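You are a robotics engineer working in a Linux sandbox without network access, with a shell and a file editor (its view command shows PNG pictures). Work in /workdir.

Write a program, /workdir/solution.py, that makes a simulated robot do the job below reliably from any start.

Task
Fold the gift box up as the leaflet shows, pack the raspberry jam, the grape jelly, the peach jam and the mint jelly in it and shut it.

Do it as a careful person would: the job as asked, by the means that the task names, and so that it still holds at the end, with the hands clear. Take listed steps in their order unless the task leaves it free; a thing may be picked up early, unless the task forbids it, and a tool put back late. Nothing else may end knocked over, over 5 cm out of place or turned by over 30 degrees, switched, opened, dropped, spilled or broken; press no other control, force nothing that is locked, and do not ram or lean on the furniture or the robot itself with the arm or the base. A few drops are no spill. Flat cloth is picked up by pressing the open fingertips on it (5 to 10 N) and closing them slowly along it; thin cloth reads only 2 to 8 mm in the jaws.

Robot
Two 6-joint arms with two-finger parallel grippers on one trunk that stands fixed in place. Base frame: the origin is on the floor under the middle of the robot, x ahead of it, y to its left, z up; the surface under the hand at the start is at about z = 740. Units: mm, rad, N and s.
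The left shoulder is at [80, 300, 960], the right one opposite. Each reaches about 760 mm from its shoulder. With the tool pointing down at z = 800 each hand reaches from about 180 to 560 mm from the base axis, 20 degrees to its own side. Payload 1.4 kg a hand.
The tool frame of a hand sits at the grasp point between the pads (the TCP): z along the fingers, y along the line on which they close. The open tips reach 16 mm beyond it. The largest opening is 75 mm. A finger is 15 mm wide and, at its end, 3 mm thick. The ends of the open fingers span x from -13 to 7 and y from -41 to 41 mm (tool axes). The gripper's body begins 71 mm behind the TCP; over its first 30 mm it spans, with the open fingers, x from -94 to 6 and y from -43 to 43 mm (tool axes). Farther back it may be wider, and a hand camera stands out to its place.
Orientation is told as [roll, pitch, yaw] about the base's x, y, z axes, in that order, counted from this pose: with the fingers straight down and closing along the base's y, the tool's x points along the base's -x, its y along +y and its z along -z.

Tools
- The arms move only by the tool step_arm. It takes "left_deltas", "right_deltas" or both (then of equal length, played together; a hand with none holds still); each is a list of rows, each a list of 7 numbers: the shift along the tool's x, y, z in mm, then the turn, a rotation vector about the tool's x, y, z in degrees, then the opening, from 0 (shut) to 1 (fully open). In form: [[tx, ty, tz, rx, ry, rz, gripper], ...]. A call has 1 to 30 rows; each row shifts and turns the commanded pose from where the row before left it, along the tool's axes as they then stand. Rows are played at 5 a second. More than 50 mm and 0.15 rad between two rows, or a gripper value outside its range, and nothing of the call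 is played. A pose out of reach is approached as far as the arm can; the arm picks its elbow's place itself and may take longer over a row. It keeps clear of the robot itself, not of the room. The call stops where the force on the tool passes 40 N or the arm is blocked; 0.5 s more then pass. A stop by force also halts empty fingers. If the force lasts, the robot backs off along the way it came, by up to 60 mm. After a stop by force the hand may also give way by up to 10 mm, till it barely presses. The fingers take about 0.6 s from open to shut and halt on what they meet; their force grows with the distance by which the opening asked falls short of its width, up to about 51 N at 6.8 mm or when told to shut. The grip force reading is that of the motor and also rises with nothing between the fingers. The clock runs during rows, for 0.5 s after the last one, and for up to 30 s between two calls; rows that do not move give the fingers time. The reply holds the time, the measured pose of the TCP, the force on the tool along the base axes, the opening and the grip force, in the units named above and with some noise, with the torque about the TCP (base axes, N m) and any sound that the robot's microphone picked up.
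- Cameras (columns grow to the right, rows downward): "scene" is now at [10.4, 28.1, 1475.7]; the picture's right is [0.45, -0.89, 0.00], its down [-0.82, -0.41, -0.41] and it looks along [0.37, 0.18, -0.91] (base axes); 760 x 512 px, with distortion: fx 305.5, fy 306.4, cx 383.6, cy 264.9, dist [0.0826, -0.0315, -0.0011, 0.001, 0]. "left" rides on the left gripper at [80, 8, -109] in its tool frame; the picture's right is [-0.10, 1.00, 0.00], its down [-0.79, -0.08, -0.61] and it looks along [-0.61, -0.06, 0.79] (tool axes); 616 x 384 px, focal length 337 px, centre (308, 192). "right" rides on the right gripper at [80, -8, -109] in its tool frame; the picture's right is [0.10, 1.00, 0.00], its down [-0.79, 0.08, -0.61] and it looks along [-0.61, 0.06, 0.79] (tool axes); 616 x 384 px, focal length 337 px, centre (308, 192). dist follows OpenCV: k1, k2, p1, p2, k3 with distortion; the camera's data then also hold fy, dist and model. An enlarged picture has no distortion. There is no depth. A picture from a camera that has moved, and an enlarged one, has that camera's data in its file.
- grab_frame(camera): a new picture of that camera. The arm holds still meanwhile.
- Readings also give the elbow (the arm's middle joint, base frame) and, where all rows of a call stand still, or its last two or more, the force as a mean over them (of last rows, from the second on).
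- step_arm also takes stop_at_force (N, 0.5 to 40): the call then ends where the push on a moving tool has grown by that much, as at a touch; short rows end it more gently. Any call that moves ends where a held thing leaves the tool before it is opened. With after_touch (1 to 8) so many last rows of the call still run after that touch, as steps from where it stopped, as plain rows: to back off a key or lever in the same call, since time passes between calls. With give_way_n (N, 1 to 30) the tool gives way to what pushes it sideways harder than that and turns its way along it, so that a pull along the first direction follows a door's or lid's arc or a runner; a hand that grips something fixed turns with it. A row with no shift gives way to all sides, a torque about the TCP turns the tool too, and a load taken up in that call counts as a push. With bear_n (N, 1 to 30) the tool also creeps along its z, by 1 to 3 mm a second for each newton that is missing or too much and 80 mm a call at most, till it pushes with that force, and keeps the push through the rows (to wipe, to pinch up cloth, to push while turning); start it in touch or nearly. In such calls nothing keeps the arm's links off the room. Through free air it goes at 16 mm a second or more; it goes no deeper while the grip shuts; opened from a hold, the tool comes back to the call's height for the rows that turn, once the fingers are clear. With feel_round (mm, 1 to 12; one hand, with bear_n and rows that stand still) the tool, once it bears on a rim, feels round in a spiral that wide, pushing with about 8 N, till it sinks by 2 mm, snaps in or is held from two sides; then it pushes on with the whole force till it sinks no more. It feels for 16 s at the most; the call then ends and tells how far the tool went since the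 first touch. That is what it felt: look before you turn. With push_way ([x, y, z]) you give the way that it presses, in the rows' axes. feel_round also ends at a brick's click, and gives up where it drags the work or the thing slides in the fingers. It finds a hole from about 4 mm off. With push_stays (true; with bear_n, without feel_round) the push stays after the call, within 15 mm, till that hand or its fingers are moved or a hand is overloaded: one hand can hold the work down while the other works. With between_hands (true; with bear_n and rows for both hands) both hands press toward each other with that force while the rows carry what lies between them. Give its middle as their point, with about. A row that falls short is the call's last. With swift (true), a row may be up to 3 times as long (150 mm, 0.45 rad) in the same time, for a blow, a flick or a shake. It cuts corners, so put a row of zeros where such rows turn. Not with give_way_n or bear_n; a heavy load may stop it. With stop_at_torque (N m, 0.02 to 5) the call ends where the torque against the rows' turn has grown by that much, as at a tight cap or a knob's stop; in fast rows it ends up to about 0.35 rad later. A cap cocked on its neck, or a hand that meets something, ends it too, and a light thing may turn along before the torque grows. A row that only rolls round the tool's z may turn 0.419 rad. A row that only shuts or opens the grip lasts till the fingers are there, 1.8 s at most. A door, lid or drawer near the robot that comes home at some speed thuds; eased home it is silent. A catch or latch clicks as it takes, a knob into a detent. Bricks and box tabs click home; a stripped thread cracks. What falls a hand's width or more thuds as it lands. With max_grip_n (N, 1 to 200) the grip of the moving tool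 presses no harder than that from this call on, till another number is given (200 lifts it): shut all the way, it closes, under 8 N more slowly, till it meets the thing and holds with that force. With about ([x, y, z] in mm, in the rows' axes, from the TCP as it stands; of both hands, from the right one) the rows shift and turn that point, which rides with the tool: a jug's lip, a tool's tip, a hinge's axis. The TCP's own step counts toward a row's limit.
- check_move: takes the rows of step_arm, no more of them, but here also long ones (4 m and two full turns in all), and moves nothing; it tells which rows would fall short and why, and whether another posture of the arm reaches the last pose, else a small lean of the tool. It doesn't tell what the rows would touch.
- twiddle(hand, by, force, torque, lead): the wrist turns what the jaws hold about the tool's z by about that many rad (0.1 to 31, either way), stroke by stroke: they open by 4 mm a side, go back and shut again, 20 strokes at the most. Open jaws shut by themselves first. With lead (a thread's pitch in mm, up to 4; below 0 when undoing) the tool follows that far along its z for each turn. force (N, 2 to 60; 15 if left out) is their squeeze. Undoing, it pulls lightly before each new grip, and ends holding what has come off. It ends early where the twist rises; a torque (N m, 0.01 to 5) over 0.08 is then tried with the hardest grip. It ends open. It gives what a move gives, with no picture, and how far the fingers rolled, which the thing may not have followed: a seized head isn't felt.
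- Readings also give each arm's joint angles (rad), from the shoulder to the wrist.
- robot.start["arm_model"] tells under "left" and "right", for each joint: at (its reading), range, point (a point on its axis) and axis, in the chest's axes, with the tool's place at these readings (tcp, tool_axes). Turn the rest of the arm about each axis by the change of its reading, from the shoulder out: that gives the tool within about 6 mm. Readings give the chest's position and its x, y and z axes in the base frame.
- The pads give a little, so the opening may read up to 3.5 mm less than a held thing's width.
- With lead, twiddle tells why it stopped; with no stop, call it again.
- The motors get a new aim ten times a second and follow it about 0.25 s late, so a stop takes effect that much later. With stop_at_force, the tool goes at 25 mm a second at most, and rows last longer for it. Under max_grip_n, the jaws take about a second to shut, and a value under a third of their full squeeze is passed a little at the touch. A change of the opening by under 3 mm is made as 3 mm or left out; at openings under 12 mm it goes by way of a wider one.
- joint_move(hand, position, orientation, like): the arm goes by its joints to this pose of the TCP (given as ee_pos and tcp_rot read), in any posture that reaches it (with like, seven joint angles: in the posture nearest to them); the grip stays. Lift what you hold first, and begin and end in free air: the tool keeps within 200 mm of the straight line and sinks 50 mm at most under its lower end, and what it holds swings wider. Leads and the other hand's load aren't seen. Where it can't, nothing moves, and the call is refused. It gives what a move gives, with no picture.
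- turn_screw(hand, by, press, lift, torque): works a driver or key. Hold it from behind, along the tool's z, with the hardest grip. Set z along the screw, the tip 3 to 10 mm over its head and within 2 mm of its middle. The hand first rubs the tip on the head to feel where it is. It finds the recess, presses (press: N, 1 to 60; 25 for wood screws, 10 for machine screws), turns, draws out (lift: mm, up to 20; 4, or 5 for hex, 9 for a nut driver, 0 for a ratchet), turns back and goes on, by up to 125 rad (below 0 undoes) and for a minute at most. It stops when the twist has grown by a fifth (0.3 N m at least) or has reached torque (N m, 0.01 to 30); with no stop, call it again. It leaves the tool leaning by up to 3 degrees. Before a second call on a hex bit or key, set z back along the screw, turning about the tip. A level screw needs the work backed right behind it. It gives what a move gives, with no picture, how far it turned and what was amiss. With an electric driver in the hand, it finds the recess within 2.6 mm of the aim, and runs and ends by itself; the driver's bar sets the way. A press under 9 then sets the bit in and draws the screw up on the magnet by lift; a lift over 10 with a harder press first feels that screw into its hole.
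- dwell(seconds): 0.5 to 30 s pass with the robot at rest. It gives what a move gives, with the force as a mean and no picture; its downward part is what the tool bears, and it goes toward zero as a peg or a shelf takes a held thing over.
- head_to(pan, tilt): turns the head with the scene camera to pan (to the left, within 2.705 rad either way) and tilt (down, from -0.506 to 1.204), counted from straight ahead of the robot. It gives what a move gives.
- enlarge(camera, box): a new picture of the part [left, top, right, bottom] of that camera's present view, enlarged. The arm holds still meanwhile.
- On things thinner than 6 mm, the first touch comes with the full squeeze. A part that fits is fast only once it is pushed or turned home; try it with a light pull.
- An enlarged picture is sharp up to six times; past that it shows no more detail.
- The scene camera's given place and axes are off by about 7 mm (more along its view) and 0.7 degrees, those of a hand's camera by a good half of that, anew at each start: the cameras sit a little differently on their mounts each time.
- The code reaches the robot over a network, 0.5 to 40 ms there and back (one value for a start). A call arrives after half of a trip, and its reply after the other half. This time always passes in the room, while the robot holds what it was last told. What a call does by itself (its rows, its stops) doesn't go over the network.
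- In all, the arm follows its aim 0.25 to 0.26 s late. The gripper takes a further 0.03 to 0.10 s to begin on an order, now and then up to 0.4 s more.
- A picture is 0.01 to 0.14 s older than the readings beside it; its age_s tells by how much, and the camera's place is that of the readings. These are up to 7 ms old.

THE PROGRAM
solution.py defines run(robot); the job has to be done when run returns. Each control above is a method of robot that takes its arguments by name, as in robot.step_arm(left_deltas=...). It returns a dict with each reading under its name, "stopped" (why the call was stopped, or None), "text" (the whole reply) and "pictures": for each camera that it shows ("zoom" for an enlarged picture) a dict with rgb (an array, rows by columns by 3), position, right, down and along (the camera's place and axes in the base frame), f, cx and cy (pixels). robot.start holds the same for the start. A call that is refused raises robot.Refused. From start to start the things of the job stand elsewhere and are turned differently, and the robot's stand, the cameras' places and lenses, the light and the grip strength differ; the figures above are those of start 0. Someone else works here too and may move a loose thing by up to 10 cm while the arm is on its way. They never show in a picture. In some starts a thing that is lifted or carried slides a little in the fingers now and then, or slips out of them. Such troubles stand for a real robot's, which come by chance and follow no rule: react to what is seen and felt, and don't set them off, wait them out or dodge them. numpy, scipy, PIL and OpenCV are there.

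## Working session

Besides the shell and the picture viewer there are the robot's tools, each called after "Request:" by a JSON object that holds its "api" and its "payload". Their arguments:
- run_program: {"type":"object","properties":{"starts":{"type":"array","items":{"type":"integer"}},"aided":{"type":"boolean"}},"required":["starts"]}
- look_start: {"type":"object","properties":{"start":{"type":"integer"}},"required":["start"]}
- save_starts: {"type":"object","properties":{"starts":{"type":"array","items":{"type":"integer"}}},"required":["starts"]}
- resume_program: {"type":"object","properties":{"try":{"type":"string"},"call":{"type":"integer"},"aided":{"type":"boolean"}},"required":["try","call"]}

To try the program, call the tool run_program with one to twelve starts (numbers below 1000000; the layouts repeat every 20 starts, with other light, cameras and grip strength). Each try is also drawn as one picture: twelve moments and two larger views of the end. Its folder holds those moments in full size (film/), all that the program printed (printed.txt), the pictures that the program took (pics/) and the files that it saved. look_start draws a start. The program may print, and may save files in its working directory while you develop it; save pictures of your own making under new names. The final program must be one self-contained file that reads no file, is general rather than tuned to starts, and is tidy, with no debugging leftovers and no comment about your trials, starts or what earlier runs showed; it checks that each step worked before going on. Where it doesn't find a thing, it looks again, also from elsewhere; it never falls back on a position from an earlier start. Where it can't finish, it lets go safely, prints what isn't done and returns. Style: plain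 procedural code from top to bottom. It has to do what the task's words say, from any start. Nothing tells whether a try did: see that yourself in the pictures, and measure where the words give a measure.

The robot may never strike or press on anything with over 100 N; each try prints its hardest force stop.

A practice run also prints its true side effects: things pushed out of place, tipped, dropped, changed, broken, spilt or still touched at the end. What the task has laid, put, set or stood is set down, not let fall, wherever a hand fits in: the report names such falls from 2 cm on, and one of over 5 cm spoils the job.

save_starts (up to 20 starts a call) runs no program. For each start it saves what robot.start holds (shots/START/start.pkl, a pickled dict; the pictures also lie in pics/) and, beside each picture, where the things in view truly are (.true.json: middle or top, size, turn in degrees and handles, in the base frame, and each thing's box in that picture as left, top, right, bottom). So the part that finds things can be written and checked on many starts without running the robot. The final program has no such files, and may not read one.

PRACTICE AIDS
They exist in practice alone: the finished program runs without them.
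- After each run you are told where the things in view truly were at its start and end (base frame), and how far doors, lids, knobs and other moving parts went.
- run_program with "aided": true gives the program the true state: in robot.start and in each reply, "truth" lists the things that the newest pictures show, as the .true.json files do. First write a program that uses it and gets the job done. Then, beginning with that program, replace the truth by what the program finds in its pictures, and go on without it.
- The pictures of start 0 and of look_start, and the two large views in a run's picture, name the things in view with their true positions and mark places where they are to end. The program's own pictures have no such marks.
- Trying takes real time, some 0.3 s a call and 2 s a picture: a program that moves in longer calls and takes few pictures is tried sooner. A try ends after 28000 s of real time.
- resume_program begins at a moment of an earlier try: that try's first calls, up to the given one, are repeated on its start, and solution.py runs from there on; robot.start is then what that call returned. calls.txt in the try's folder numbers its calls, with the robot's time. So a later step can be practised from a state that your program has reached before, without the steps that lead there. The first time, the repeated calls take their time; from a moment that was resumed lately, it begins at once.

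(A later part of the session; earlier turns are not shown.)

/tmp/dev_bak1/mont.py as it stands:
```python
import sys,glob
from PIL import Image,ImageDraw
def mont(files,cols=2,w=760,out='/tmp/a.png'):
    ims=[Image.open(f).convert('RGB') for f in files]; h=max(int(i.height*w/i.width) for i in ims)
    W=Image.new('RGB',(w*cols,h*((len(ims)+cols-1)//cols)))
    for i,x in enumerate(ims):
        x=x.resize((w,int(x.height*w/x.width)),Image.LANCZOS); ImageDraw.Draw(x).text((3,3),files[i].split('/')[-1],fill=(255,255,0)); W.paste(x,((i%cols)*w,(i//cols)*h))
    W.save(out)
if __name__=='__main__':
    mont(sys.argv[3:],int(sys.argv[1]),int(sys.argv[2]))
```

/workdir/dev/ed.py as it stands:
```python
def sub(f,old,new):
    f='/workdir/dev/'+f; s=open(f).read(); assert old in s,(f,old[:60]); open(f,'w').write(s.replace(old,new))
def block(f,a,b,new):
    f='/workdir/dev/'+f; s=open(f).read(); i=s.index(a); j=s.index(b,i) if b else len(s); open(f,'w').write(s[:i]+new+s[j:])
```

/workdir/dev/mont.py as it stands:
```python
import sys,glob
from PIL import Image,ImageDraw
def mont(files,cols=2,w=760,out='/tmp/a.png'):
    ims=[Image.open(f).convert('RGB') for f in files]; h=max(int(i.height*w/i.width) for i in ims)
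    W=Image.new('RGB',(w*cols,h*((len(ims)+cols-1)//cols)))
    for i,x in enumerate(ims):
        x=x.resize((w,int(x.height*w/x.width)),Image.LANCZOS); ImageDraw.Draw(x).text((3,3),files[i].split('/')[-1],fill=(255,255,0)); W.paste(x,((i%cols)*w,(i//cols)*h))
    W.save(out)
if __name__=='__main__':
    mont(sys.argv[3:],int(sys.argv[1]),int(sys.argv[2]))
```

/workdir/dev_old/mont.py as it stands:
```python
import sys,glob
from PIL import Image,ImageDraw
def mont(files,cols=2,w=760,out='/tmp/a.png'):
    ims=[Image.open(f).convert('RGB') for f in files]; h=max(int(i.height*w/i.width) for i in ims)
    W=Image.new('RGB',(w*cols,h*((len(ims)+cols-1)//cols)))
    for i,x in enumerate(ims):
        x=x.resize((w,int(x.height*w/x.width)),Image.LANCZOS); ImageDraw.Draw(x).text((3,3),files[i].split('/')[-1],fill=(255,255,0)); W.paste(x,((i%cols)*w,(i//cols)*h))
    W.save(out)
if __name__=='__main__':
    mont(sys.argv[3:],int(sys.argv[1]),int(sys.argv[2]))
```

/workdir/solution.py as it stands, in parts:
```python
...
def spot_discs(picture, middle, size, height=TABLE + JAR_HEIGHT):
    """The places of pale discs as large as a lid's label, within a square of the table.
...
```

```bash
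cd /workdir && python3 dev/final.py && wc solution.py && sed -n 395,800p solution.py
```

```text
unused globals ['_']
undefined []
2147 lines; longest 133 ; over 130: 1
 2146 13009 98680 solution.py
        count = max(1, int(np.linalg.norm(b - a) / step))
        direction = unit(b - a)
        points += [a + (k + 0.5) / count * (b - a) for k in range(count)]
        normals += [[-direction[1], direction[0]]] * count
    return np.array(points), np.array(normals)


def told_pose(picture):
    return pose(nearest_rotation(np.array([picture["right"], picture["down"], picture["along"]]).T), picture["position"])


def project(picture, camera, points):
    """Pixel coordinates (a pixel's middle is at a half) of points, for a camera at that pose."""
    local = carry(inverse(camera), points)
    depth = np.maximum(local[..., 2], 1.0)
    x, y = local[..., 0] / depth, local[..., 1] / depth
    if picture.get("dist") is not None:
        k1, k2, p1, p2, k3 = picture["dist"]
        r = np.minimum(x * x + y * y, 2.6)
        gain = 1 + r * (k1 + r * (k2 + r * k3))
        x, y = x * gain + 2 * p1 * x * y + p2 * (r + 2 * x * x), y * gain + p1 * (r + 2 * y * y) + 2 * p2 * x * y
    return np.stack([picture["cx"] + picture["f"] * x, picture["cy"] + picture.get("fy", picture["f"]) * y], -1)


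def on_level(picture, camera, pixels, height):
    """Where the rays through pixels of an undistorted picture meet a level plane."""
    pixels = np.asarray(pixels, float)
    rays = np.concatenate([(pixels - [picture["cx"], picture["cy"]]) / picture["f"], np.ones_like(pixels[..., :1])], -1)
    rays = rays @ camera[:3, :3].T
    return camera[:3, 3] + rays * (height - camera[2, 3]) / np.minimum(rays[..., 2:], -1e-3)


def sample(image, pixels, outside=0.0):
    return map_coordinates(image, [pixels[..., 1] - 0.5, pixels[..., 0] - 0.5], order=1, cval=outside)


def redness(picture):
    """Positive on card, negative on the green table, near zero on the robot and the walls."""
    rgb = picture["rgb"].astype(np.float32)
    return cv2.GaussianBlur((rgb[..., 0] - rgb[..., 1]) / (rgb.mean(2) + 10), (0, 0), 0.8)


def unclipped(picture):
    """A picture's colours. If it is overexposed, the red and green of card and table are restored from their blue."""
    rgb = picture["rgb"].astype(np.float32)
    red, green, blue = np.split(rgb, 3, axis=2)
    if np.mean(green > 247) < 0.35:
        return rgb
    clipped = np.clip((green - 238) / 10, 0, 1) * np.clip((240 - blue) / 10, 0, 1)
    tint = TABLE_TINT + np.clip((red - 236) / 14, 0, 1) * (CARD_TINT - TABLE_TINT)
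    return 0.65 * (rgb + clipped * np.maximum(blue * np.exp(tint - tint[..., 2:]) - rgb, 0))


def colour_gains(picture):
    """The gains that take a camera's colour cast out, judged by the greenest thing in its picture, the table."""
    rgb = cv2.blur(unclipped(picture), (7, 7)).reshape(-1, 3)
    tints = np.log((rgb + 2) / (rgb[:, 1:2] + 2))[rgb[:, 1] > 0.4 * np.median(rgb[:, 1])]
    table = np.median(tints[tints[:, 0] < np.percentile(tints[:, 0], 4) + 0.05], axis=0)
    return np.exp(np.clip(TABLE_TINT - table, -0.2, 0.2))


def take_picture(camera, corners=None):
    """A new picture, or an enlarged part of one, without the camera's colour cast."""
    if corners is None:
        picture = note(S.robot.grab_frame(camera=camera))["pictures"][camera]
    else:
        picture = note(S.robot.enlarge(camera=camera, box=corners))["pictures"]["zoom"]
    return {**picture, "rgb": np.uint8(np.clip(unclipped(picture) * S.gains[camera] + 0.5, 0, 255))}


def hand_eye(arm, fit=None):
    fit = arm.fit if fit is None else fit
    return arm.eye @ pose(turn(np.radians(fit[EYE_TURN])), fit[EYE_SHIFT])


def hand_picture(hand):
    """A new picture of a hand's camera, with the camera's true pose under "at"."""
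    picture, arm = take_picture(hand), S.arms[hand]
    if arm.eye is None:
        arm.eye = inverse(read_pose(hand)) @ told_pose(picture)
    picture["at"] = tool_now(hand) @ hand_eye(arm)
    return picture


def scene_picture(points=None):
    """A new picture of the head's camera, enlarged round the points if there are any."""
    if points is None:
        S.wide = picture = take_picture("scene")
    else:
        pixels = project(S.wide, S.wide["at"], points)
        size = np.array(S.wide["rgb"].shape[1::-1], float)
        half = min(max(np.ptp(pixels, axis=0) / size), 1) * size / 2
        middle = np.clip((pixels.min(0) + pixels.max(0)) / 2, half, size - half)
        picture = take_picture("scene", [int(value) for value in np.r_[middle - half, middle + half]])
    picture["at"] = told_pose(picture) @ S.scene_error
    return picture


def turn_head(pan):
    """Turn the head and return the picture from there."""
    note(S.robot.head_to(pan=pan, tilt=HEAD_TILT))
    return scene_picture()


def from_above(picture, image, xs, ys, height):
    """The image redrawn on a level grid: rows along xs, columns along ys."""
    grid = np.stack(np.meshgrid(xs, ys, [height], indexing="ij"), -1)[:, :, 0]
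    pixels = (project(picture, picture["at"], grid) - 0.5).astype(np.float32)
    return cv2.remap(image, pixels[..., 0], pixels[..., 1], cv2.INTER_LINEAR)


def spot_blank(picture):
    """Rough pose of the flat blank anywhere on the table."""
    cell = 4.0
    xs, ys = np.arange(-150, 950, cell), np.arange(-750, 750, cell)
    view = np.clip(from_above(picture, redness(picture), xs, ys, TABLE + CARD) / 0.15, -1, 1)
    best = (-1, None)
    for yaw in np.arange(-46, 47, 2.0):
        corners = OUTLINE @ rot_z(yaw)[:2, :2].T / cell + 75
        inside = cv2.fillPoly(np.zeros((151, 151), np.uint8), [np.int32(corners[:, ::-1] * 16)], 1, shift=4)
        kernel = np.ones((9, 9), np.uint8)
        model = 2.0 * inside - cv2.dilate(inside, kernel) - 0.8 * cv2.erode(inside, kernel)
        score = cv2.matchTemplate(view, model.astype(np.float32), cv2.TM_CCORR) / np.abs(model).sum()
        row, column = np.unravel_index(score.argmax(), score.shape)
        if score.max() > best[0]:
            best = (score.max(), flat_pose(xs[row + 75], ys[column + 75], yaw))
    return best[1]


def nudged(camera, change):
    """The camera turned about itself (300 units a radian) and shifted."""
    return pose(turn(change[:3] / 300) @ camera[:3, :3], camera[:3, 3] + change[3:])


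def fit_camera(picture, camera):
    """Pose of the camera in the flat blank's frame, from a guess. Also how sure it is, and the edge points seen."""
    points, normals = along_outline(OUTLINE, 2.0)
    red = redness(picture)
    rgb = picture["rgb"].astype(np.float32)
    near = np.ones((7, 7), np.uint8)
    border = (cv2.dilate(np.uint8((red > 0.08) & (rgb[..., 1] > 1.1 * rgb[..., 2])), near)
              & cv2.dilate(np.uint8(red < -0.08), near)
              & (np.uint8(red > 0) - cv2.erode(np.uint8(red > 0), np.ones((3, 3), np.uint8))))
    pixels = np.argwhere(border)[::4, ::-1] + 0.5
    if len(pixels) < 30:
        return camera, np.zeros((6, 6)), 0
    tree, change = cKDTree(points), np.zeros(6)

    def on_blank(change):
        return on_level(picture, nudged(camera, change), pixels, 2.0)[:, :2]

    for reach in (20, 20, 14, 10, 10, 7, 5, 4, 3, 2, 2, 1, 1):
        distance, index = tree.query(on_blank(change))
        close = distance < 3 * reach + 2
        change = least_squares(
            lambda c: np.r_[((on_blank(c) - points[index]) * normals[index]).sum(1)[close], 0.05 * c],
            change, loss="cauchy", f_scale=reach / 1.5, max_nfev=6).x
    for reach in (6, 5):
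        camera = nudged(camera, change)
        facing = ((camera[:2, 3] - points) * normals).sum(1) > 0
        edge = np.c_[points, np.where(facing, 0, CARD)]
        spots = project(picture, camera, edge)
        run = project(picture, camera, edge + np.c_[normals[:, 1], -normals[:, 0], np.zeros(len(edge))]) - spots
        across = unit(np.c_[run[:, 1], -run[:, 0]] + 1e-9)
        steps = np.arange(-reach, reach + 0.01, 0.25)
        probes = spots[:, None] + steps[:, None] * across[:, None]
        colour, profile = sample(red, probes), sample(rgb[..., 1] - rgb[..., 0], probes)
        seen = (colour[:, :4].mean(1) > 0.08) & (colour[:, -4:].mean(1) < -0.08)
        low, high = profile[:, :4].mean(1, keepdims=True), profile[:, -4:].mean(1, keepdims=True)
        found = spots + across * (reach + 0.125 - 0.25 * np.clip((profile - low) / (high - low + 1e-6), 0, 1).sum(1))[:, None]
        result = least_squares(
            lambda c: np.r_[((project(picture, nudged(camera, c), edge) - found) * across).sum(1)[seen], 0.02 * c],
            np.zeros(6), loss="cauchy", f_scale=0.5)
        change = result.x
    return nudged(camera, change), result.jac.T @ result.jac / 4, int((np.abs(result.fun[:-6]) < 1).sum())


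def find_fingertips(picture, eye):
    """Pixels of the open fingers' outer corners, or None where they don't stand out."""
    found = []
    for u, v in project(picture, eye, TIP_CORNERS):
        left, top = int(u - 35), int(v - 35)
        patch = picture["rgb"][top:top + 80, left:left + 70, 1].astype(np.float32)
        patch = cv2.GaussianBlur(cv2.resize(patch, None, fx=4, fy=4, interpolation=cv2.INTER_CUBIC), (0, 0), 1.5)
        _, labels = cv2.connectedComponents(np.uint8(patch < (np.percentile(patch[-60:], 15) + np.median(patch[:40])) / 2))
        rows, columns = np.nonzero(labels == np.bincount(labels[-1], minlength=2)[1:].argmax() + 1)
        if len(rows) < 1500 or rows.min() < 8:
            return None
        found.append([left + (columns[rows < rows.min() + 8].mean() + 0.5) / 4, top + rows.min() / 4])
    return np.array(found)


# ---------------------------------------------------------------- calibration

def refit_arm(arm):
    """Fit the arm's errors to the views that its camera has had of the blank and of its own fingertips."""
    def misses(fit):
        parts = [(fit - USUAL) / SPREAD]
        eye = hand_eye(arm, fit)
        for joints, torques, seen, weight in arm.views:
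            camera = true_pose(arm, joints, fit, torques) @ eye
            parts.append(weight @ np.r_[300 * rotvec(camera[:3, :3] @ seen[:3, :3].T), camera[:3, 3] - seen[:3, 3]])
        if arm.tips:
            parts.append((project(arm.lens, eye, TIP_CORNERS) - np.median(arm.tips, axis=0)).ravel() / 0.5)
        return np.concatenate(parts)

    arm.fit = least_squares(misses, arm.fit, x_scale=SPREAD, loss="soft_l1", f_scale=2.0, max_nfev=12).x


def view_blank(hand):
    """Add a view of the flat blank to the hand's calibration, if it shows enough of its edge."""
    arm = S.arms[hand]
    picture = hand_picture(hand)
    camera, sureness, count = fit_camera(picture, inverse(S.box) @ picture["at"])
    tips = find_fingertips(picture, hand_eye(arm, USUAL))
    if tips is not None:
        arm.lens, arm.tips = picture, arm.tips + [tips]
    if count < 120:
        return
    to_room = np.kron(np.eye(2), S.box[:3, :3])
    doubt = to_room @ np.linalg.inv(sureness) @ to_room.T + np.diag([0.5, 0.5, 0.5, 0.6, 0.6, 0.6]) ** 2
    joints = read_joints(hand)
    arm.views.append((joints, weight_torques(arm, joints), S.box @ camera, np.linalg.cholesky(np.linalg.inv(doubt)).T))
    refit_arm(arm)
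    arm.aim = true_pose(arm, arm.joints)


def viewing_pose(hand, yaw, lean_x, lean_y, spot, height):
    """A pose at that height from which the hand's camera sees the spot of the box just above its fingertips."""
    side = SIDE[hand]
    axes = rot_x(side * lean_x) @ rot_y(lean_y) @ rot_z(side * yaw) @ DOWN
    ray, eye = axes @ unit([-0.45, 0, 0.89]), axes @ [80, 0, -109]
    target = carry(S.box, [spot[0], side * spot[1], 0])
    return pose(axes, target - ray * (height + eye[2]) / -ray[2] - eye)


VIEWS = [(0, 0, 0, (40, 90), 210), (-60, 0, 0, (40, 90), 160), (-100, -10, 0, (20, 130), 130),
         (-45, 15, -25, (20, 110), 130), (0, -40, 0, (0, 130), 130), (40, 0, 15, (40, 120), 130),
         (0, 0, -10, (60, 140), 110), (-80, -25, 15, (-30, 90), 130), (-20, 0, 0, (-20, -60), 150)]


def park_pose(hand):
    return pose(rot_z(-20 * SIDE[hand]) @ DOWN, [230, 450 * SIDE[hand], 960])


def park(*hands):
    targets = {hand: park_pose(hand) for hand in hands if apart(S.arms[hand].aim, park_pose(hand))[0] > 30}
    if targets:
        fly(targets, FULL_GAP)


def blank_picture():
    return scene_picture(carry(S.box, [[x, y, 0] for x in (-125, 265) for y in (-280, 280)]))


def find_blank():
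    """Find the flat blank with the head's camera. Returns the picture and that camera's pose in the blank's frame."""
    for pan in (0.0, 0.4, -0.4):
        S.box = spot_blank(turn_head(pan))
        picture = blank_picture()
        camera, _, count = fit_camera(picture, inverse(S.box) @ picture["at"])
        if count > 300:
            seen = picture["at"] @ inverse(camera)
            S.box = flat_pose(seen[0, 3], seen[1, 3], yaw_of(seen))
            return picture, camera
    raise Trouble("the flat box isn't to be seen")


def survey():
    """Find the blank and trim the pose of the head's camera by it, since it lies on the table."""
    S.gains = {camera: colour_gains(S.robot.start["pictures"][camera]) for camera in ("scene", *HANDS)}
    park(*HANDS)
    S.scene_error = np.eye(4)
    picture, camera = find_blank()
    S.scene_error = inverse(picture["at"]) @ S.box @ camera
    picture = turn_head(0.0)
    S.leaflet = spot_leaflet(picture)
    S.drawings = S.leaflet[sample(redness(picture), project(picture, picture["at"], S.leaflet)) > 0.12]
    find_jars()


def calibrate(views):
    """Show the flat blank to both hands' cameras. If it was moved meanwhile, those views are taken again."""
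    for _ in range(3):
        before, kept = S.box, {hand: (list(arm.views), arm.fit) for hand, arm in S.arms.items()}
        for hand, arm in S.arms.items():
            for view in views:
                targets = [viewing_pose(hand, *view[:3], spot, view[4]) for spot in (view[3], (20, 190), (150, 130))]
                targets = [target for target in targets if reach(hand, target)[1] > 0 and target[0, 3] > 190]
                if targets:
                    fly({hand: targets[0]}, FULL_GAP)
                    view_blank(hand)
            park(hand)
        find_blank()
        if max(apart(before, S.box) / np.array([2, 0.5])) > 1:
            for hand, arm in S.arms.items():
                arm.views, arm.fit = kept[hand]
                take_stock(hand)
        elif all(len(arm.views) > 2 for arm in S.arms.values()):
            return
    raise Trouble("the hands' cameras didn't get a steady view of the flat box")


# ---------------------------------------------------------------- the jars and the leaflet in pictures

JAR_HEIGHT = 42.0
JAR_WIDTH = 43.0
# The colour of the ring on each jar's lid, as a share of its label's white.
FLAVOURS = {"raspberry jam": (0.57, 0.17, 0.15), "grape jelly": (0.28, 0.15, 0.17),
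            "peach jam": (0.89, 0.58, 0.25), "mint jelly": (0.34, 0.52, 0.23)}


def circle(radius, count=24):
    angles = np.linspace(0, 2 * np.pi, count, endpoint=False)
    return np.reshape(radius, (-1, 1)) * np.c_[np.cos(angles), np.sin(angles), np.zeros(count)]


def colours_at(picture, points):
    pixels = project(picture, picture["at"], points)
    return np.stack([sample(picture["rgb"][..., k].astype(np.float32), pixels) for k in range(3)], -1)


def in_box(place):
    x, y, _ = carry(inverse(S.box), [*place, TABLE])
    return "back" in S.locked and abs(x) < 45 and abs(y) < 125


def read_lid(picture, place):
    """The middle of a lid near this place and its ring's colour, or None: a white label in a ring in a gold rim."""
    white = np.percentile(colours_at(picture, place + circle(11)), 75, axis=0) + 1
    radii = np.arange(19.5, 10, -0.25)
    pale = colours_at(picture, place + np.array([circle(radius) for radius in radii]))[..., 2] > 0.6 * white[2]
    edge = radii[(pale[:-4] & pale[2:-2] & pale[4:]).argmax(0)]
    edge = np.where(np.abs(edge - np.median(edge)) < 2.5, edge, np.median(edge))
    ring, *rims = (colours_at(picture, place + circle(edge + beyond)) / white for beyond in (1.8, 3.3, 4.5))
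    golden = np.mean(np.any([(rim[:, 0] > rim[:, 2] + 0.1) & (rim[:, 1] > rim[:, 2] + 0.03) for rim in rims], axis=0))
    if golden < 0.65 or np.mean(ring[:, 2] < 0.55) < 0.8 or not 12.5 < np.median(edge) < 17.5:
        return None
    return tuple((place + 2 * circle(edge).mean(0))[:2]), np.median(ring, axis=0)


def spot_discs(picture, middle, size, height=TABLE + JAR_HEIGHT):
    """The places of pale discs as large as a lid's label, within a square of the table.

    They are matched as a whole with the writing rubbed out and, since the rim may glare and the label lie in shade,
    also by their edge alone, in brightness and in want of colour.
    """
    xs, ys = (np.arange(centre - size, centre + size, 1.0) for centre in middle)
    rgb = from_above(picture, picture["rgb"].astype(np.float32), xs, ys, height)
    view = rgb.min(2)
    plain = cv2.morphologyEx(view, cv2.MORPH_CLOSE, cv2.getStructuringElement(cv2.MORPH_ELLIPSE, (5, 5)))
    radius = np.hypot(*np.mgrid[-21:22, -21:22]).astype(np.float32)
    model = np.where(radius < 21, np.clip(15.3 - radius, 0, 1) - 0.5, 0)
    score = cv2.matchTemplate(plain, model, cv2.TM_CCOEFF_NORMED)
    for image, outer in ((view, 20), (view / (rgb.max(2) + 5), 18)):
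        edge = cv2.matchTemplate(image, model, cv2.TM_CCOEFF_NORMED, mask=np.uint8((radius > 9) & (radius < outer)))
        score = np.fmax(score, np.where(edge < 1, edge - 0.1, 0))
    score = cv2.GaussianBlur(score, (0, 0), 0.7)
    peaks = np.argwhere((score > 0.55) & (score == cv2.dilate(score, np.ones((25, 25), np.uint8))) & (plain[21:-21, 21:-21] > 20))
    return [np.array([xs[row + 21], ys[column + 21], height]) for row, column in peaks]


def spot_lids(picture, *square):
    """The jars that stand within a square of the table, as {flavour: (x, y)}."""
    lids = [lid for lid in (read_lid(picture, place) for place in spot_discs(picture, *square)) if lid]
    costs = np.array([[np.linalg.norm(ring - colour) for colour in FLAVOURS.values()] for _, ring in lids]).reshape(-1, 4)
    return {list(FLAVOURS)[flavour]: lids[lid][0] for lid, flavour in zip(*linear_sum_assignment(costs))}


def lying_match(picture, gold, strange, jar):
    """How well a fallen jar (x, y, z, heading and dip of its lid) explains a picture: a gold band at one end of a body."""
    axis = rot_z(jar[3]) @ rot_y(jar[4])[:, 0]
    across = unit(np.cross(picture["at"][:3, 3] - jar[:3], axis))
    facing = np.cross(axis, across)

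    def mean(image, alongs, radius=JAR_WIDTH / 2, angles=(-1.1, -0.7, -0.25, 0.25, 0.7, 1.1)):
        points = [jar[:3] + along * axis + radius * (np.cos(angle) * facing + np.sin(angle) * across)
                  for along in alongs for angle in angles]
        return sample(image, project(picture, picture["at"], points)).mean()

    return (mean(gold, (13, 16, 19)) - 0.6 * mean(gold, (-6, 8, 24)) + 0.6 * mean(strange, (-12, -6, 0, 6), 17)
            - 0.3 * mean(strange, (-10, 0, 16), 26, (-1.57, 1.57)))


def tints_of(rgb):
    """The logarithms of red and of blue over green."""
    return np.log((rgb[..., ::2] + 4) / (rgb[..., 1:2] + 4))


def by_a_jar(spot, distance, but=None):
    return any(np.linalg.norm(np.subtract(spot, place)) < distance for name, place in S.jars.items() if name != but)


def spot_lying(picture, middle, size):
    """A jar on its side or its lid, within a square of the green table, as (x, y, heading and dip of its lid), or None."""
    tints = tints_of(cv2.GaussianBlur(picture["rgb"].astype(np.float32), (0, 0), 0.5))
    gold = np.clip((-tints[..., 1] - 0.42) / 0.2, 0, 1) * np.clip((0.3 - np.abs(tints[..., 0] - 0.12)) / 0.1, 0, 1)
    xs, ys = (np.arange(centre - size, centre + size, 2.0) for centre in middle)
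    view = cv2.GaussianBlur(from_above(picture, gold, xs, ys, TABLE + 36), (0, 0), 2.5)
    best = (0.85, None)
    for row, column in np.argwhere((view > 0.15) & (view == cv2.dilate(view, np.ones((15, 15), np.uint8)))):
        spot = np.array([xs[row], ys[column], TABLE + JAR_WIDTH / 2])
        ground = np.median(tints_of(colours_at(picture, spot + circle(55))), axis=0)
        if ground[0] > -0.1 or by_a_jar(spot[:2], 32):
            continue
        strange = np.clip((np.linalg.norm(tints - ground, axis=2) - 0.08) / 0.12, 0, 1).astype(np.float32)
```

```bash
cd /workdir && awk 'length>130{print FILENAME":"NR": "$0}' solution.py; sed -n 800,850p solution.py; grep -n "^# ------" solution.py
```

```text
solution.py:1278:         seen = next((tuple(place[:2]) for place in spot_discs(picture, before, 50) if np.linalg.norm(place[:2] - before) < 14), None)
        strange = np.clip((np.linalg.norm(tints - ground, axis=2) - 0.08) / 0.12, 0, 1).astype(np.float32)
        merit = partial(lying_match, picture, gold, strange)
        seeds = sorted((np.r_[spot - 16 * rot_z(heading)[:, 0], heading, 0] for heading in range(0, 360, 15)), key=merit)
        away = unit((spot - picture["at"][:3, 3]) * [1, 1, 0])
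        for seed in seeds[-3:] + [max((np.r_[spot + far * away, 0, 90] for far in range(10, 90, 5)), key=merit)]:
            jar = climb(merit, seed, np.diag([1, 1, 0, 3, 0])[[0, 1, 3]], (4, 2, 1))
            best = max(best, (merit(jar), tuple(jar[[0, 1, 3, 4]])), key=lambda pair: pair[0])
    return best[1]


def missing_jars():
    return [name for name in FLAVOURS if name not in S.jars and name not in S.packed]


def find_jars():
    """Look for the jars that aren't packed yet; if one is missing, also with the head turned and the hands elsewhere.

    A jar that a hand half hides can look like a fallen one. A lid where a hand has just found no standing jar may belong
    to one that lies facing the camera.
    """
    missed, S.missed, S.jars, lying = S.missed, None, {}, []
    for pan in (0.0, 0.45, -0.45):
        if pan:
            fly({hand: pose(DOWN, [300, 270 * SIDE[hand], 980]) for hand in HANDS}, FULL_GAP)
            turn_head(pan)
        pictures = {side: scene_picture([[x, side * y, TABLE + 40] for x in (170, 740) for y in (-40, 640)]) for side in (1, -1)}
        for side, picture in pictures.items():
            for name, place in spot_lids(picture, (450, side * 330), 400).items():
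                fallen = missed and np.linalg.norm(np.subtract(place, missed)) < 25 and spot_lying(picture, place, 70)
                if not (name in S.packed or in_box(place) or fallen):
                    S.jars.setdefault(name, place)
        if missing_jars():
            lying = [spot_lying(picture, (450, side * 330), 400) for side, picture in pictures.items()] + lying
        S.lying = next((jar for jar in lying if jar and missing_jars() and not by_a_jar(jar[:2], 38)), None)
        if not missing_jars() or pan and S.lying:
            break
    if pan:
        park(*HANDS)
        turn_head(0.0)


def spot_leaflet(picture):
    """Points on the leaflet, which leans back on its stand behind the blank; none if it isn't seen."""
    xs, ys = np.arange(S.box[0, 3] + 200, S.box[0, 3] + 480, 3.0), np.arange(-520, 700, 3.0)
    rgb = from_above(picture, picture["rgb"], xs, ys, TABLE + 3).astype(np.float32)
    pale = rgb.min(2) > np.maximum(0.75 * rgb.max(2), 0.62 * np.percentile(rgb.min(2), 97))
    _, labels, stats, _ = cv2.connectedComponentsWithStats(cv2.morphologyEx(np.uint8(pale), cv2.MORPH_CLOSE, np.ones((3, 3))))
    green = from_above(picture, redness(picture), xs, ys, TABLE) < -0.08
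    sheet = (stats[labels, cv2.CC_STAT_AREA] > 600) & (labels > 0)
    rows = sheet.argmax(0)
    columns = np.nonzero((rows > 4) & green[rows - 4, np.arange(len(ys))])[0]
35:# ---------------------------------------------------------------- geometry
107:# ---------------------------------------------------------------- arm model
242:# ---------------------------------------------------------------- motion
373:# ---------------------------------------------------------------- cameras
587:# ---------------------------------------------------------------- calibration
698:# ---------------------------------------------------------------- the jars and the leaflet in pictures
865:# ---------------------------------------------------------------- the box
930:# ---------------------------------------------------------------- the box in pictures
1084:# ---------------------------------------------------------------- ways through free air
1229:# ---------------------------------------------------------------- handling the jars
1492:# ---------------------------------------------------------------- folding the walls
1864:# ---------------------------------------------------------------- the lid
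2003:# ---------------------------------------------------------------- the job
```

```bash
cd /workdir && a=$(grep -n "^def flat_goal" solution.py | cut -d: -f1); b=$(grep -n -- "---- the lid" solution.py | cut -d: -f1); sed -n "${a},${b}p" solution.py
```

```text
def flat_goal():
    """Where the blank is to be folded: straight ahead, clear of the trunk and, if there is room, of the leaflet."""
    nearest = 320 - room_astride(flat_pose(320, 0, 0))
    foot = S.leaflet[np.abs(S.leaflet[:, 1]) < 100, 0].min(initial=1000)
    return flat_pose(np.clip(foot - 253, nearest + 14, nearest + 30), standing_goal()[1, 3], 0)


def drag_blank(goal):
    """Press the blank with the fingertips of both hands and slide it. They go a fifth farther, since they slip on it."""
    move = between(S.box, goal, 1.2) @ inverse(S.box)

    def drag_grip(hand):
        side = SIDE[hand]
        grips = [at(tool_axes(-25 * side), (x, y * side, CARD)) for x, y in ((20, 140), (75, 125), (-5, 175), (-5, 232))]
        return max(grips, key=lambda grip: min(0.25, *(reach(hand, raised(frame, height))[1]
                                                       for height in (0, 55) for frame in (grip, move @ grip))))

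    grips = {hand: drag_grip(hand) for hand in HANDS}
    fly({hand: raised(grips[hand], 50) for hand in HANDS}, 30)
    both(lambda hand: [raised(grips[hand], 7), to(raised(grips[hand], -2), pace=4), to(grips[hand], push=[0, 0, -7])])
    ends = {hand: move @ grips[hand] for hand in HANDS}
    both(lambda hand: [to(ends[hand], push=[0, 0, -7])], pace=12)
    for _ in range(3):
        both(lambda hand: [to(raised(ends[hand], tool_now(hand)[2, 3] - ends[hand][2, 3]), bias=trail(hand))])
    S.box = goal
    here = {hand: tool_now(hand, True) for hand in HANDS}
    both(lambda hand: [here[hand], to(raised(here[hand], 15), pace=8), raised(here[hand], 60)])


PRISE_TILT = 38


def astride(hand, tilt, gap, x=-36.0, z=CARD, force=0, share=1.0, asked=None, lean=14):
    """A station with one fingertip on the floor just behind the front crease and the other toward the wall's edge."""
    side = SIDE[hand]
    frame = at(rot_y(tilt) @ tool_axes(-90 * side, -lean * side), (x, 110 * side, z), pad_end(side, gap, 6))
    return to(frame, gap if asked is None else asked, [0, 0, -force], pad_end(side * share, gap, 6))


def gap_over_wall(angle, tilt, x):
    """The gap at which the outer finger of a hand astride the front wall holds it at that angle."""
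    point = round_crease("front", angle, 64.7, 0, 0) - [x, 0, CARD]
    return -point @ rot_y(tilt)[:, 0]


def prise_front_wall():
    """Both hands pinch the front wall from its edge to the floor and tilt, which lifts the edge."""
    both(lambda hand: [astride(hand, -2, FULL_GAP, z=12), astride(hand, -2, FULL_GAP, z=8)], max_grip_n=200)
    both(lambda hand: [astride(hand, -2, FULL_GAP, z=0)], pace=4)
    both(lambda hand: [astride(hand, -2, FULL_GAP, force=18, share=0.4)])
    width = gap_over_wall(S.angles.get("front", 0), -2, -36)
    both(lambda hand: [astride(hand, -2, width, force=18, share=0.4, asked=0)], max_grip_n=12)
    held = {hand: gap_now(hand) for hand in HANDS}
    if min(held.values()) < 30:
        raise Trouble("a finger missed the front wall's edge")
    for tilt, squeeze in ((8, 3.2), (16, 3.2), (28, 6.3), (PRISE_TILT, 6.3)):
        for hand in HANDS:
            S.arms[hand].gap = held[hand] - squeeze
        both(lambda hand: [astride(hand, tilt, held[hand] - squeeze + 3, -36 - 0.3 * (squeeze - 3), force=18,
                                   asked=held[hand] - squeeze)], 12, 4, max_grip_n=200)


def leave_edge(hand):
    """Stations that ease the push before the fingers open, since that drives the lower one into the floor."""
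    arm = S.arms[hand]
    return [to(bias=0.3 * arm.bias), to(bias=0.3 * arm.bias), astride(hand, PRISE_TILT, 65, -38, force=6, asked=FULL_GAP),
            astride(hand, PRISE_TILT, FULL_GAP, z=8)]


def wall_station(hand, angle, tilt, force=14):
    """A hand astride the front wall holds it at that angle."""
    return astride(hand, tilt, gap_over_wall(angle, tilt, -31), -31, force=force, lean=14 + 0.36 * tilt)


def overbend_front_wall():
    """Turn the wall well past upright, since it springs back; as far as the arms go and the hands don't jam."""
    steps = []
    for step in ((85, 8), (100, 16), (115, 28), (128, 38), (138, 46)):
        if steps and min(reach(hand, wall_station(hand, *step).frame)[1] for hand in HANDS) < 0.03:
            break
        steps.append(step)
        both(lambda hand: [wall_station(hand, *step)], 12, 4)
        if len(steps) > 3 and max(np.linalg.norm(felt(hand)[:2]) for hand in HANDS) > 12:
            break
    both(lambda hand: [wall_station(hand, *steps[-1], 4)])
    wait(3.5)
    both(lambda hand: [wall_station(hand, *step, 4) for step in steps[-2:0:-1]]
         + [astride(hand, 4, 34, -30, 7), astride(hand, 0, 45, -28, 14), astride(hand, 0, 45, -28, 90)], 20, 5)


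def fold_front_wall():
    """Prise the front wall up. Once it starts from high enough, take it astride hand over hand and fold it."""
    angle = S.angles.get("front", 0)
    fly({hand: astride(hand, -2, FULL_GAP, z=60).frame for hand in HANDS}, FULL_GAP)
    if angle < 52:
        prise_front_wall()
    if angle < 17:
        wait(2)
        both(lambda hand: leave_edge(hand) + [astride(hand, 15, FULL_GAP, z=70)])
        S.angles["front"] = angle + 18
        return
    for hand, end, tilt in (("right", 68, 15), ("left", 75, 0)):
        if angle < 52:
            go(hand, *leave_edge(hand))
        go(hand, astride(hand, 0, FULL_GAP, z=8), astride(hand, 0, FULL_GAP, -31, force=14))
        go(hand, *[wall_station(hand, end * share, tilt * (2 * share - 1)) for share in (0.5, 0.75, 1)], max_grip_n=200)
    overbend_front_wall()
    S.angles["front"] = 77


def front_grip(hand, y, lean=0, tilt=0):
    """The pose that holds the standing front wall by its faces, the fingers along it but for the tilt."""
    angle = S.angles["front"]
    axes = rot_y(angle - 90 + tilt) @ tool_axes(-90 * SIDE[hand], -lean * SIDE[hand])
    return at(axes, round_crease("front", angle, 30, -CARD / 2, y), (0, 0, 0))


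def take_hold(hand, grip):
    fly({hand: backed(grip, 75)}, 30)
    go(hand, to(grip, pace=15), to(gap=0), max_grip_n=200)
    return grip


def tipped(grip, hand, tilt):
    """The grip with the box tipped about that hand's end, which lifts the other end."""
    edge = np.array([0, 150 * SIDE[hand], 0])
    return S.box @ pose(place=edge) @ pose(rot_x(-tilt * SIDE[hand])) @ pose(place=-edge) @ inverse(S.box) @ grip


def leave_front_wall(hand, grip):
    go(hand, to(grip, pace=8), to(gap=30), backed(grip, 70), max_grip_n=200)


def hold_floor(hand, y):
    axes = tool_axes(0, 0, 28)
    fly({hand: at(axes, (-5, y, 90))}, FULL_GAP)
    press_down(hand, at(axes, (10, y, CARD)), 14)


def back_station(angle, lean, y):
    """The shut fingertips behind the tuck flap, with back wall, lid and flap raised as one."""
    lean_x, length = np.interp(angle, [75, 130], [15, -15]), np.interp(angle, [100, 135], [165, 135])
    return to(at(tool_axes(0, lean, lean_x), round_crease("back", angle, length, 2, y)))


# The fingertips' way round the back wall's crease: the wall's angle, their lean toward the middle, and their y.
BACK_PATH = [(12, 68, -82), (22, 80, -80), (35, 82, -74), (45, 82, -72), (60, 80, -70), (74, 75, -68), (90, 62, -56),
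             (105, 52, -42), (120, 50, -28), (132, 50, -20), (142, 50, -20), (142, 50, -20)]


def start_back_wall(hand, holder):
    """The holder tips the blank so that the other hand gets under it. That one raises it a first time and stays behind it.

    The slanting fingers wedge the blank aside, so its place is moved along.
    """
    axes = tool_axes(0, 52, 26)
    fly({hand: at(axes, (205, -135, 60))}, 0)
    grip = take_hold(holder, front_grip(holder, 50))
    go(holder, to(tipped(grip, holder, 8), pace=6))
    go(hand, at(axes, (207, -130, 5)), to(at(axes, (207, -82, 4)), pace=10))
    leave_front_wall(holder, grip)
    S.box = S.box @ pose(rot_z(1), (0, 4, 0))
    hold_floor(holder, -10)
    follow(hand, [back_station(*step) for step in BACK_PATH[:5] + [(70, 77, -72)]], pace=15)
    S.box = S.box @ pose(rot_z(3), (0, 8, 0))
    go(hand, back_station(50, 82, -72), back_station(30, 82, -72))
    lift_off(holder)
    S.angles["back"] = 35


def fold_back_wall():
    """Turn the back wall well past upright, with the blank held down by its side flap, out of the lid's way."""
    hand, holder = "right", "left"
    flat = S.angles.get("back", 0) < 10
    if flat:
        start_back_wall(hand, holder)
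    hold = at(tool_axes(0, -15), (10, 238, CARD))
    fly({holder: raised(hold, 90)}, 0)
    go(holder, to(raised(hold, 7), pace=25 if flat else 8))
    press_down(holder, hold, 26, 0)
    behind = 35 if flat else np.clip(S.angles["back"] - 10, 8, 40)
    if not flat:
        lean = np.interp(behind, [12, 22], [68, 80])
        fly({hand: back_station(behind, lean, -170).frame}, 0)
        go(hand, back_station(behind, lean, -80))
    follow(hand, [back_station(*step) for step in BACK_PATH if step[0] > behind], pace=15)
    wait(4)
    go(hand, *[back_station(*step) for step in ((125, 50, -28), (105, 52, -45), (85, 60, -60), (64, 60, -80), (64, 60, -200))],
       pace=18)
    lift_off(holder)
    S.angles["back"] = 78


def slide_box(goal):
    """Slide the box by its front wall: near the middle and with straight fingers, if a hand can get there."""
    move = goal @ inverse(S.box)
    grips = [(hand, front_grip(hand, y * SIDE[hand], 0, tilt))
             for tilt in (0, 15, 30) for y in (30, 85) for hand in (HANDS if S.box[1, 3] > 0 else HANDS[::-1])]
    hand, grip = max(grips, key=lambda pair: min(0.06, *(reach(pair[0], frame)[1]
                                                         for frame in (backed(pair[1], 75), pair[1], move @ pair[1]))))
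    take_hold(hand, grip)
    go(hand, to(move @ grip, pace=15))
    S.box = goal
    leave_front_wall(hand, move @ grip)


# The fingertips' way round an ear's crease: the ear's angle, lean toward the middle, lean toward the lid, distance off
# the card, and any turn that keeps the fingers' broad backs off the ear's edge.
EAR_PATHS = {
    "front": [(-25, 44, 8, 8, 40), (0, 42, 9, 5, 25), (30, 40, 10, 6, 10), (60, 40, 10, 5), (90, 42, 10, 2), (115, 45, 10, 3),
              (135, 45, 10, 5), (150, 45, 10, 5), (150, 45, 10, 5)],
    "back": [(-25, 52, 5, 6), (0, 52, 5, 6), (30, 50, 10, 6), (60, 48, 25, 4), (90, 45, 35, 2), (115, 42, 35, 2),
             (135, 40, 35, 2), (150, 40, 35, 2), (150, 40, 35, 2)]}


def ear_station(hand, wall, angle, lean_y, lean_x, off, yaw=0):
    side, name = SIDE[hand], hand + " " + wall + " ear"
    frame = panel_frames({**S.angles, name: angle})[name]
    spot = carry(frame, [np.sign(PANELS[wall].point[0]) * 63.5, side * 148, -off])
    return to(at(tool_axes(side * yaw, -side * lean_y, lean_x), spot), 0)


def open_ears(hand):
    return [wall for wall in ("front", "back") if S.angles.get(hand + " " + wall + " ear", 0) < 60]


def fold_ears(hand):
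    hold_floor(other(hand), 0)
    for wall in open_ears(hand):
        stations = [ear_station(hand, wall, *step) for step in EAR_PATHS[wall]]
        fly({hand: backed(stations[0].frame, 100)}, 0)
        go(hand, stations[0])
        follow(hand, stations[1:])
        wait(3)
        go(hand, *[station.frame for station in stations[-3:2:-1]], pace=15)
        go(hand, backed(stations[3].frame, 130))
        S.angles[hand + " " + wall + " ear"] = 85
    lift_off(other(hand))


# The inner fingertip's way over a side wall: x, y, z, lean toward the middle, lean toward the lid, gap. It begins
# either under the flat flap or round one that was rolled before.
ROLL_FLAT = [(0, 236, 30, 52, 10, 0), (0, 220, 67, 60, 10, 0), (0, 192, 96, 62, 15, 0), (0, 155, 115, 58, 20, 0),
             (0, 122, 119, 50, 30, 66), (10, 92, 111, 38, 35, 68)]
ROLL_AGAIN = [(0, 160, 84, 50, 25, 72), (0, 138, 90, 50, 25, 72), (5, 114, 97, 48, 30, 72), (10, 86, 97, 38, 35, 70)]
ROLL_DOWN = [(12, 74, 92, 28, 35, 68), (12, 68, 70, 18, 35, 64), (12, 70, 55, 15, 35, 59), (12, 75, 41, 12, 35, 53),
             (12, 84, 27, 8, 35, 43), (12, 93, 18, 3, 35, 33)]


def roll_station(hand, x, y, z, lean_y, lean_x, gap):
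    side = SIDE[hand]
    point = pad_end(-side, gap)
    return to(at(tool_axes(0, -side * lean_y, lean_x), (x, side * y, z), point), gap, point=point)


def pinch_side_wall(hand):
    """Pinch the rolled wall and draw its inner half down till the tab clicks into the slot in the floor.

    The fingers stop just short of the three layers of card, so that the outer one can slide.
    """
    def pinch(z, force):
        return to(roll_station(hand, 8, 114, z, 0, 35, 10).frame, 3 * CARD + 0.5, [0, 0, -force])

    go(hand, roll_station(hand, 10, 98, 32, 0, 35, 26), roll_station(hand, 8, 106, 36, 0, 35, 18))
    go(hand, pinch(38, 0), to(), to(), max_grip_n=200)
    for step in ((34, 8), (32, 15), (29, 20), (25, 22), (21, 24), (17, 25)):
        go(hand, pinch(*step))
        if "click" in S.heard or felt(hand)[2] > 30:
            break
    go(hand, tool_now(hand, True), to(gap=30))
    go(hand, backed(S.arms[hand].aim, 90))


def press_rim(hand):
    """Press on top of a rolled wall, which sends its tab all the way home."""
    spot = at(tool_axes(-90 * SIDE[hand]), (0, 117 * SIDE[hand], 68))
    fly({hand: raised(spot, 45)}, 24)
    go(hand, raised(spot, 9), to(spot, pace=4))
    for force in (14, 21):
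        go(hand, to(spot, push=[0, 0, -force]))
        if "click" in S.heard:
            break
    lift_off(hand, 50)


def roll_side(hand):
    """The other hand holds the box by its front wall; this one raises the side flap and rolls it over the ears.

    To let this hand under a flap that lies flat, the other one tips the box.
    """
    side, holder = SIDE[hand], other(hand)
    flat = S.angles.get(hand + " outer", 0) < 30
    axes = tool_axes(0, -side * 52, 10)
    if flat:
        fly({hand: at(axes, (0, side * 285, 60))}, 0)
    else:
        fly({hand: roll_station(hand, 0, 200, 130, 50, 25, 72).frame}, 72)
    grip = take_hold(holder, front_grip(holder, -side * 54, 20))
    if flat:
        go(holder, to(tipped(grip, holder, 6), pace=6))
        go(hand, at(axes, (0, side * 280, 5)), to(at(axes, (0, side * 240, 4)), pace=10))
        go(holder, to(grip, pace=6))
    grip = S.box @ panel_frames({"front": 90 - S.angles["front"]})["front"] @ inverse(S.box) @ grip
    go(holder, to(grip, pace=6), to(grip, push=[0, 0, -6], point=(0, 0, 0)))
    S.heard, S.pressed = "", False
    follow(hand, [roll_station(hand, *step) for step in (ROLL_FLAT if flat else ROLL_AGAIN) + ROLL_DOWN], most=30)
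    pinch_side_wall(hand)
    leave_front_wall(holder, grip)
    S.angles.update({"front": 90, hand + " outer": 90, hand + " top": 83, hand + " inner": 97})


def lock_back_wall():
    """Push the back wall upright, which takes its ears all the way into the side walls."""
    hand, holder = "right", "left"
    grip = take_hold(holder, front_grip(holder, 30, 20, -7))
    go(holder, to(grip, push=[0, 0, -6], point=(0, 0, 0)))
    behind = S.angles["back"] - 14
    fly({hand: back_station(behind, 60, -200).frame}, 0)
    go(hand, back_station(behind, 60, -80))
    follow(hand, [back_station(angle, 60, -60) for angle in (70, 78, 84, 88) if angle > behind])
    go(hand, back_station(78, 60, -60), back_station(70, 60, -80), back_station(70, 60, -200))
    leave_front_wall(holder, grip)
    S.angles["back"] = 90


# ---------------------------------------------------------------- the lid
```

```bash
cd /workdir && sed -n 1262,1290p solution.py; ls pics | head -20; ls dev | head -80 | tr '\n' ' '; ls runs | head -5; ls runs/001_*/pics 2>/dev/null | head -20
```

```text
def easiest(hand, name, choices):
    """Of these sets of poses that hold a jar, the one with the most ease and room and the least turn."""
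    judge = grip_judge(hand, name)
    return max(choices, key=lambda grips: min(judge([grip]) - 0.001 * abs(yaw_of(grip @ pose(DOWN))) for grip in grips))


def sight_jar(hand, name):
    """Check a jar's place with the hand's camera. Returns how far it stands from where it was thought to be.

    From low down a lid's ring can be lost in glare, so right at that place its label alone will do, and a lid where
    another jar stands is that jar's.
    """
    before, picture = S.jars[name], hand_picture(hand)
    seen = spot_lids(picture, before, 150).get(name)
    if seen is None or by_a_jar(seen, 25, but=name):
        seen = next((tuple(place[:2]) for place in spot_discs(picture, before, 50) if np.linalg.norm(place[:2] - before) < 14), None)
    if seen is None:
        raise Trouble("the " + name + " isn't where it was")
    S.jars[name] = seen
    return np.subtract(seen, before)


def take_jar(hand, name, grip):
    go(hand, to(raised(grip, -2), pace=10))
    go(hand, to(gap=0), max_grip_n=JAR_SQUEEZE)
    if not 36 < gap_now(hand) < 62:
        raise Trouble("the " + name + " isn't in the hand")
    S.jars.pop(name, None)
a_core.py b_vision.py b_wthings.py c_0box.py c_0look.py c_1way.py c_2jars.py c_3fold.py c_5lid.py c_7main.py calfit.py calmodel.py d_dev.py dry.py ed.py final.py final_v1.txt geo.py lib0.py lidview.py lookall.py looktest.py lytest.py mont.py off.py rect.py rect2.py showims.py sightset.py sighttest.py w1.py x.py x_cal.py x_drop.py x_front.py x_hand.py x_lay.py x_now.py x_side.py x_slip.py 001_start0
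003_start2
004_start2
004_start4
005_start2
001_zoom.png
002_zoom.png
003_zoom.png
004_zoom.png
006_zoom.png
```

```bash
cd /workdir && python3 dev/mont.py 2 760 runs/001_start0/pics/001_zoom.png runs/001_start0/pics/002_zoom.png runs/001_start0/pics/003_zoom.png runs/001_start0/pics/004_zoom.png
```

```text
(no output)
```

View /tmp/a.png

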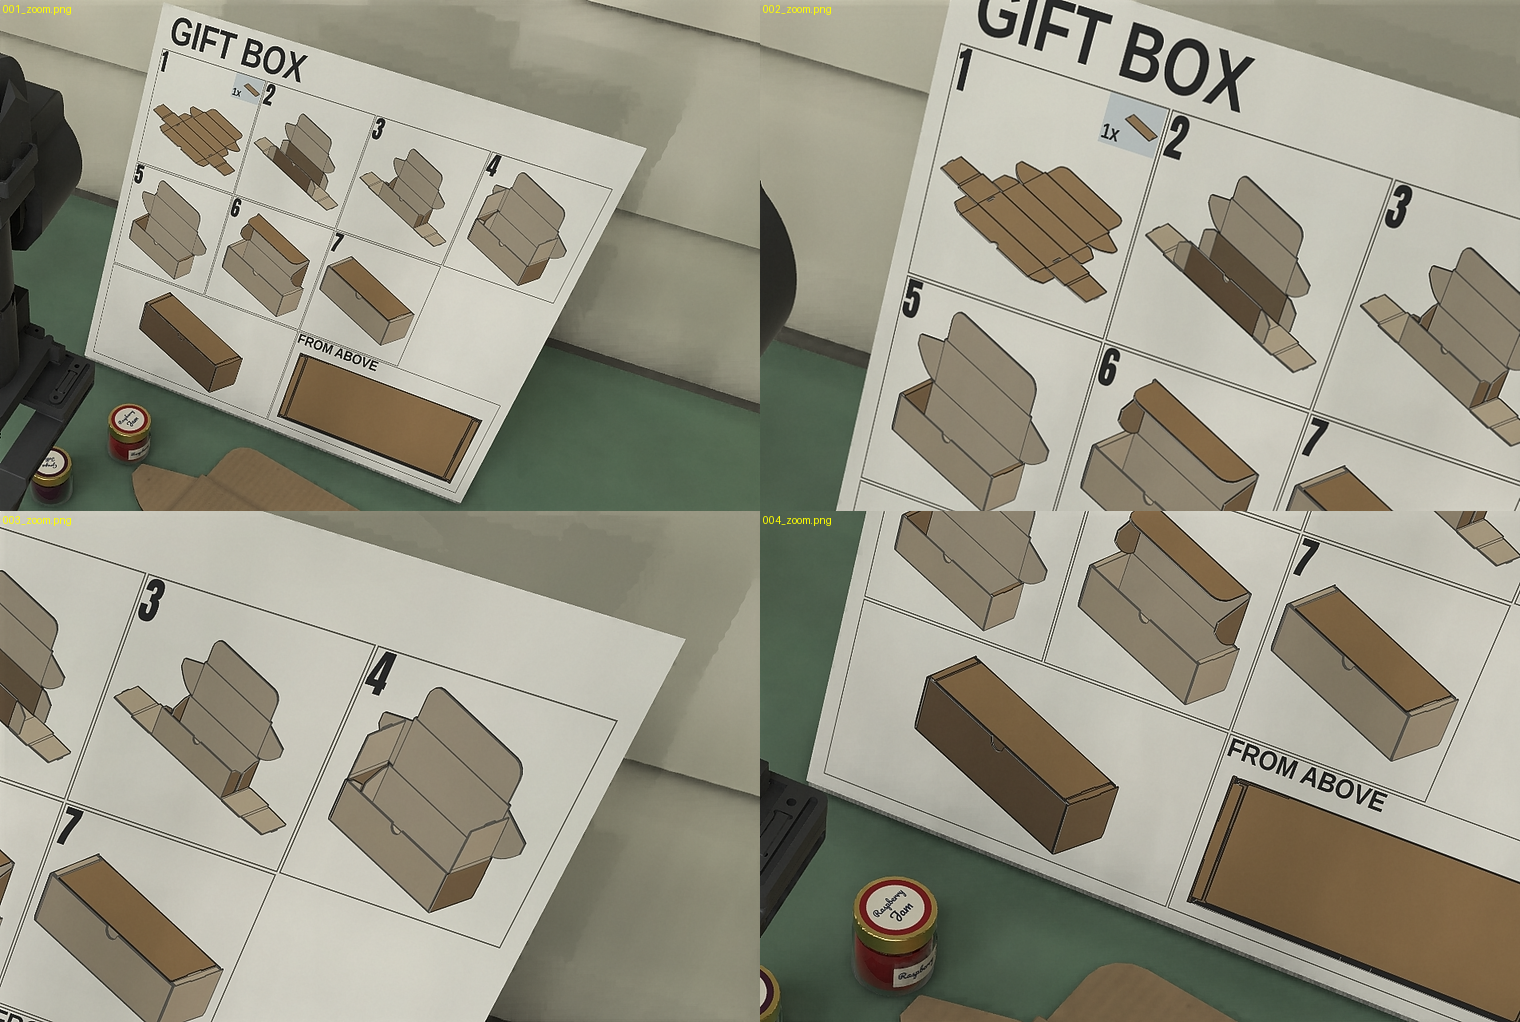

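```bash
cd /workdir && python3 - <<'EOF'
exec(open('dev/ed.py').read())
sub('c_2jars.py','''        seen = next((tuple(place[:2]) for place in spot_discs(picture, before, 50) if np.linalg.norm(place[:2] - before) < 14), None)
''','''        discs = [tuple(place[:2]) for place in spot_discs(picture, before, 50)]
        seen = next((place for place in discs if np.linalg.norm(np.subtract(place, before)) < 14), None)
''')
EOF
python3 dev/final.py && cp solution.py dev/final_v2.txt && grep -nE "open\(|pickle|log\(|# dev|snap|truth|start[0-9]|time\." solution.py | grep -v "np.log"; grep -n "#" solution.py | grep -v -- "-----" ; tail -25 solution.py
```

```text
unused globals ['_']
undefined []
2148 lines; longest 130 ; over 130: 0
109:# What an arm's calibration holds: joint offsets, sag per N m, shift and lean of its foot, and the
110:# turn and shift of its camera on the mount. First the usual value, then the usual spread.
375:# The left half of the flat blank's outline, from the thumb notch round to the tuck flap.
702:# The colour of the ring on each jar's lid, as a share of its label's white.
1086:# The hand as balls (x, y, z, radius in the tool's frame); a finger's y counts from its pad.
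1233:# For each jar in turn: where along the box it is lowered in, and where it is then set down.
1235:# What the blank and the hands need of the table (x from, x to, y from, y to) round the flat and the standing box.
1685:# The fingertips' way round the back wall's crease: the wall's angle, their lean toward the middle, and their y.
1746:# The fingertips' way round an ear's crease: the ear's angle, lean toward the middle, lean toward the lid, distance off
1747:# the card, and any turn that keeps the fingers' broad backs off the ear's edge.
1780:# The inner fingertip's way over a side wall: x, y, z, lean toward the middle, lean toward the lid, gap. It begins
1781:# either under the flat flap or round one that was rolled before.
    centre_box()
    achieve("bend the tuck flap", lambda: within("tuck", 28, 130), fold_tuck, look_at_tuck)


def shut_box():
    centre_box(25, 8)
    achieve("shut the lid", lambda: within("lid", 87, 140) and within("tuck", 78, 130), shut_lid, look_at_lid, 5)


STEPS = [("find the box and the jars", survey), ("make room to work", make_room), ("raise the front and back walls", raise_walls),
         ("turn the ears in", turn_ears_in), ("roll the side walls over", roll_sides), ("pack the jars", pack_jars),
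         ("bend the lid's flaps", bend_flaps), ("shut the lid", shut_box)]


def run(robot):
    begin(robot)
    for index, (_, step) in enumerate(STEPS):
        try:
            step()
        except (Trouble, S.robot.Refused) as reason:
            let_go()
            print("Stopped:", reason)
            print("Not done:", "; ".join(name for name, _ in STEPS[index:]))
            return
    print("The box is folded, packed and shut.")
```

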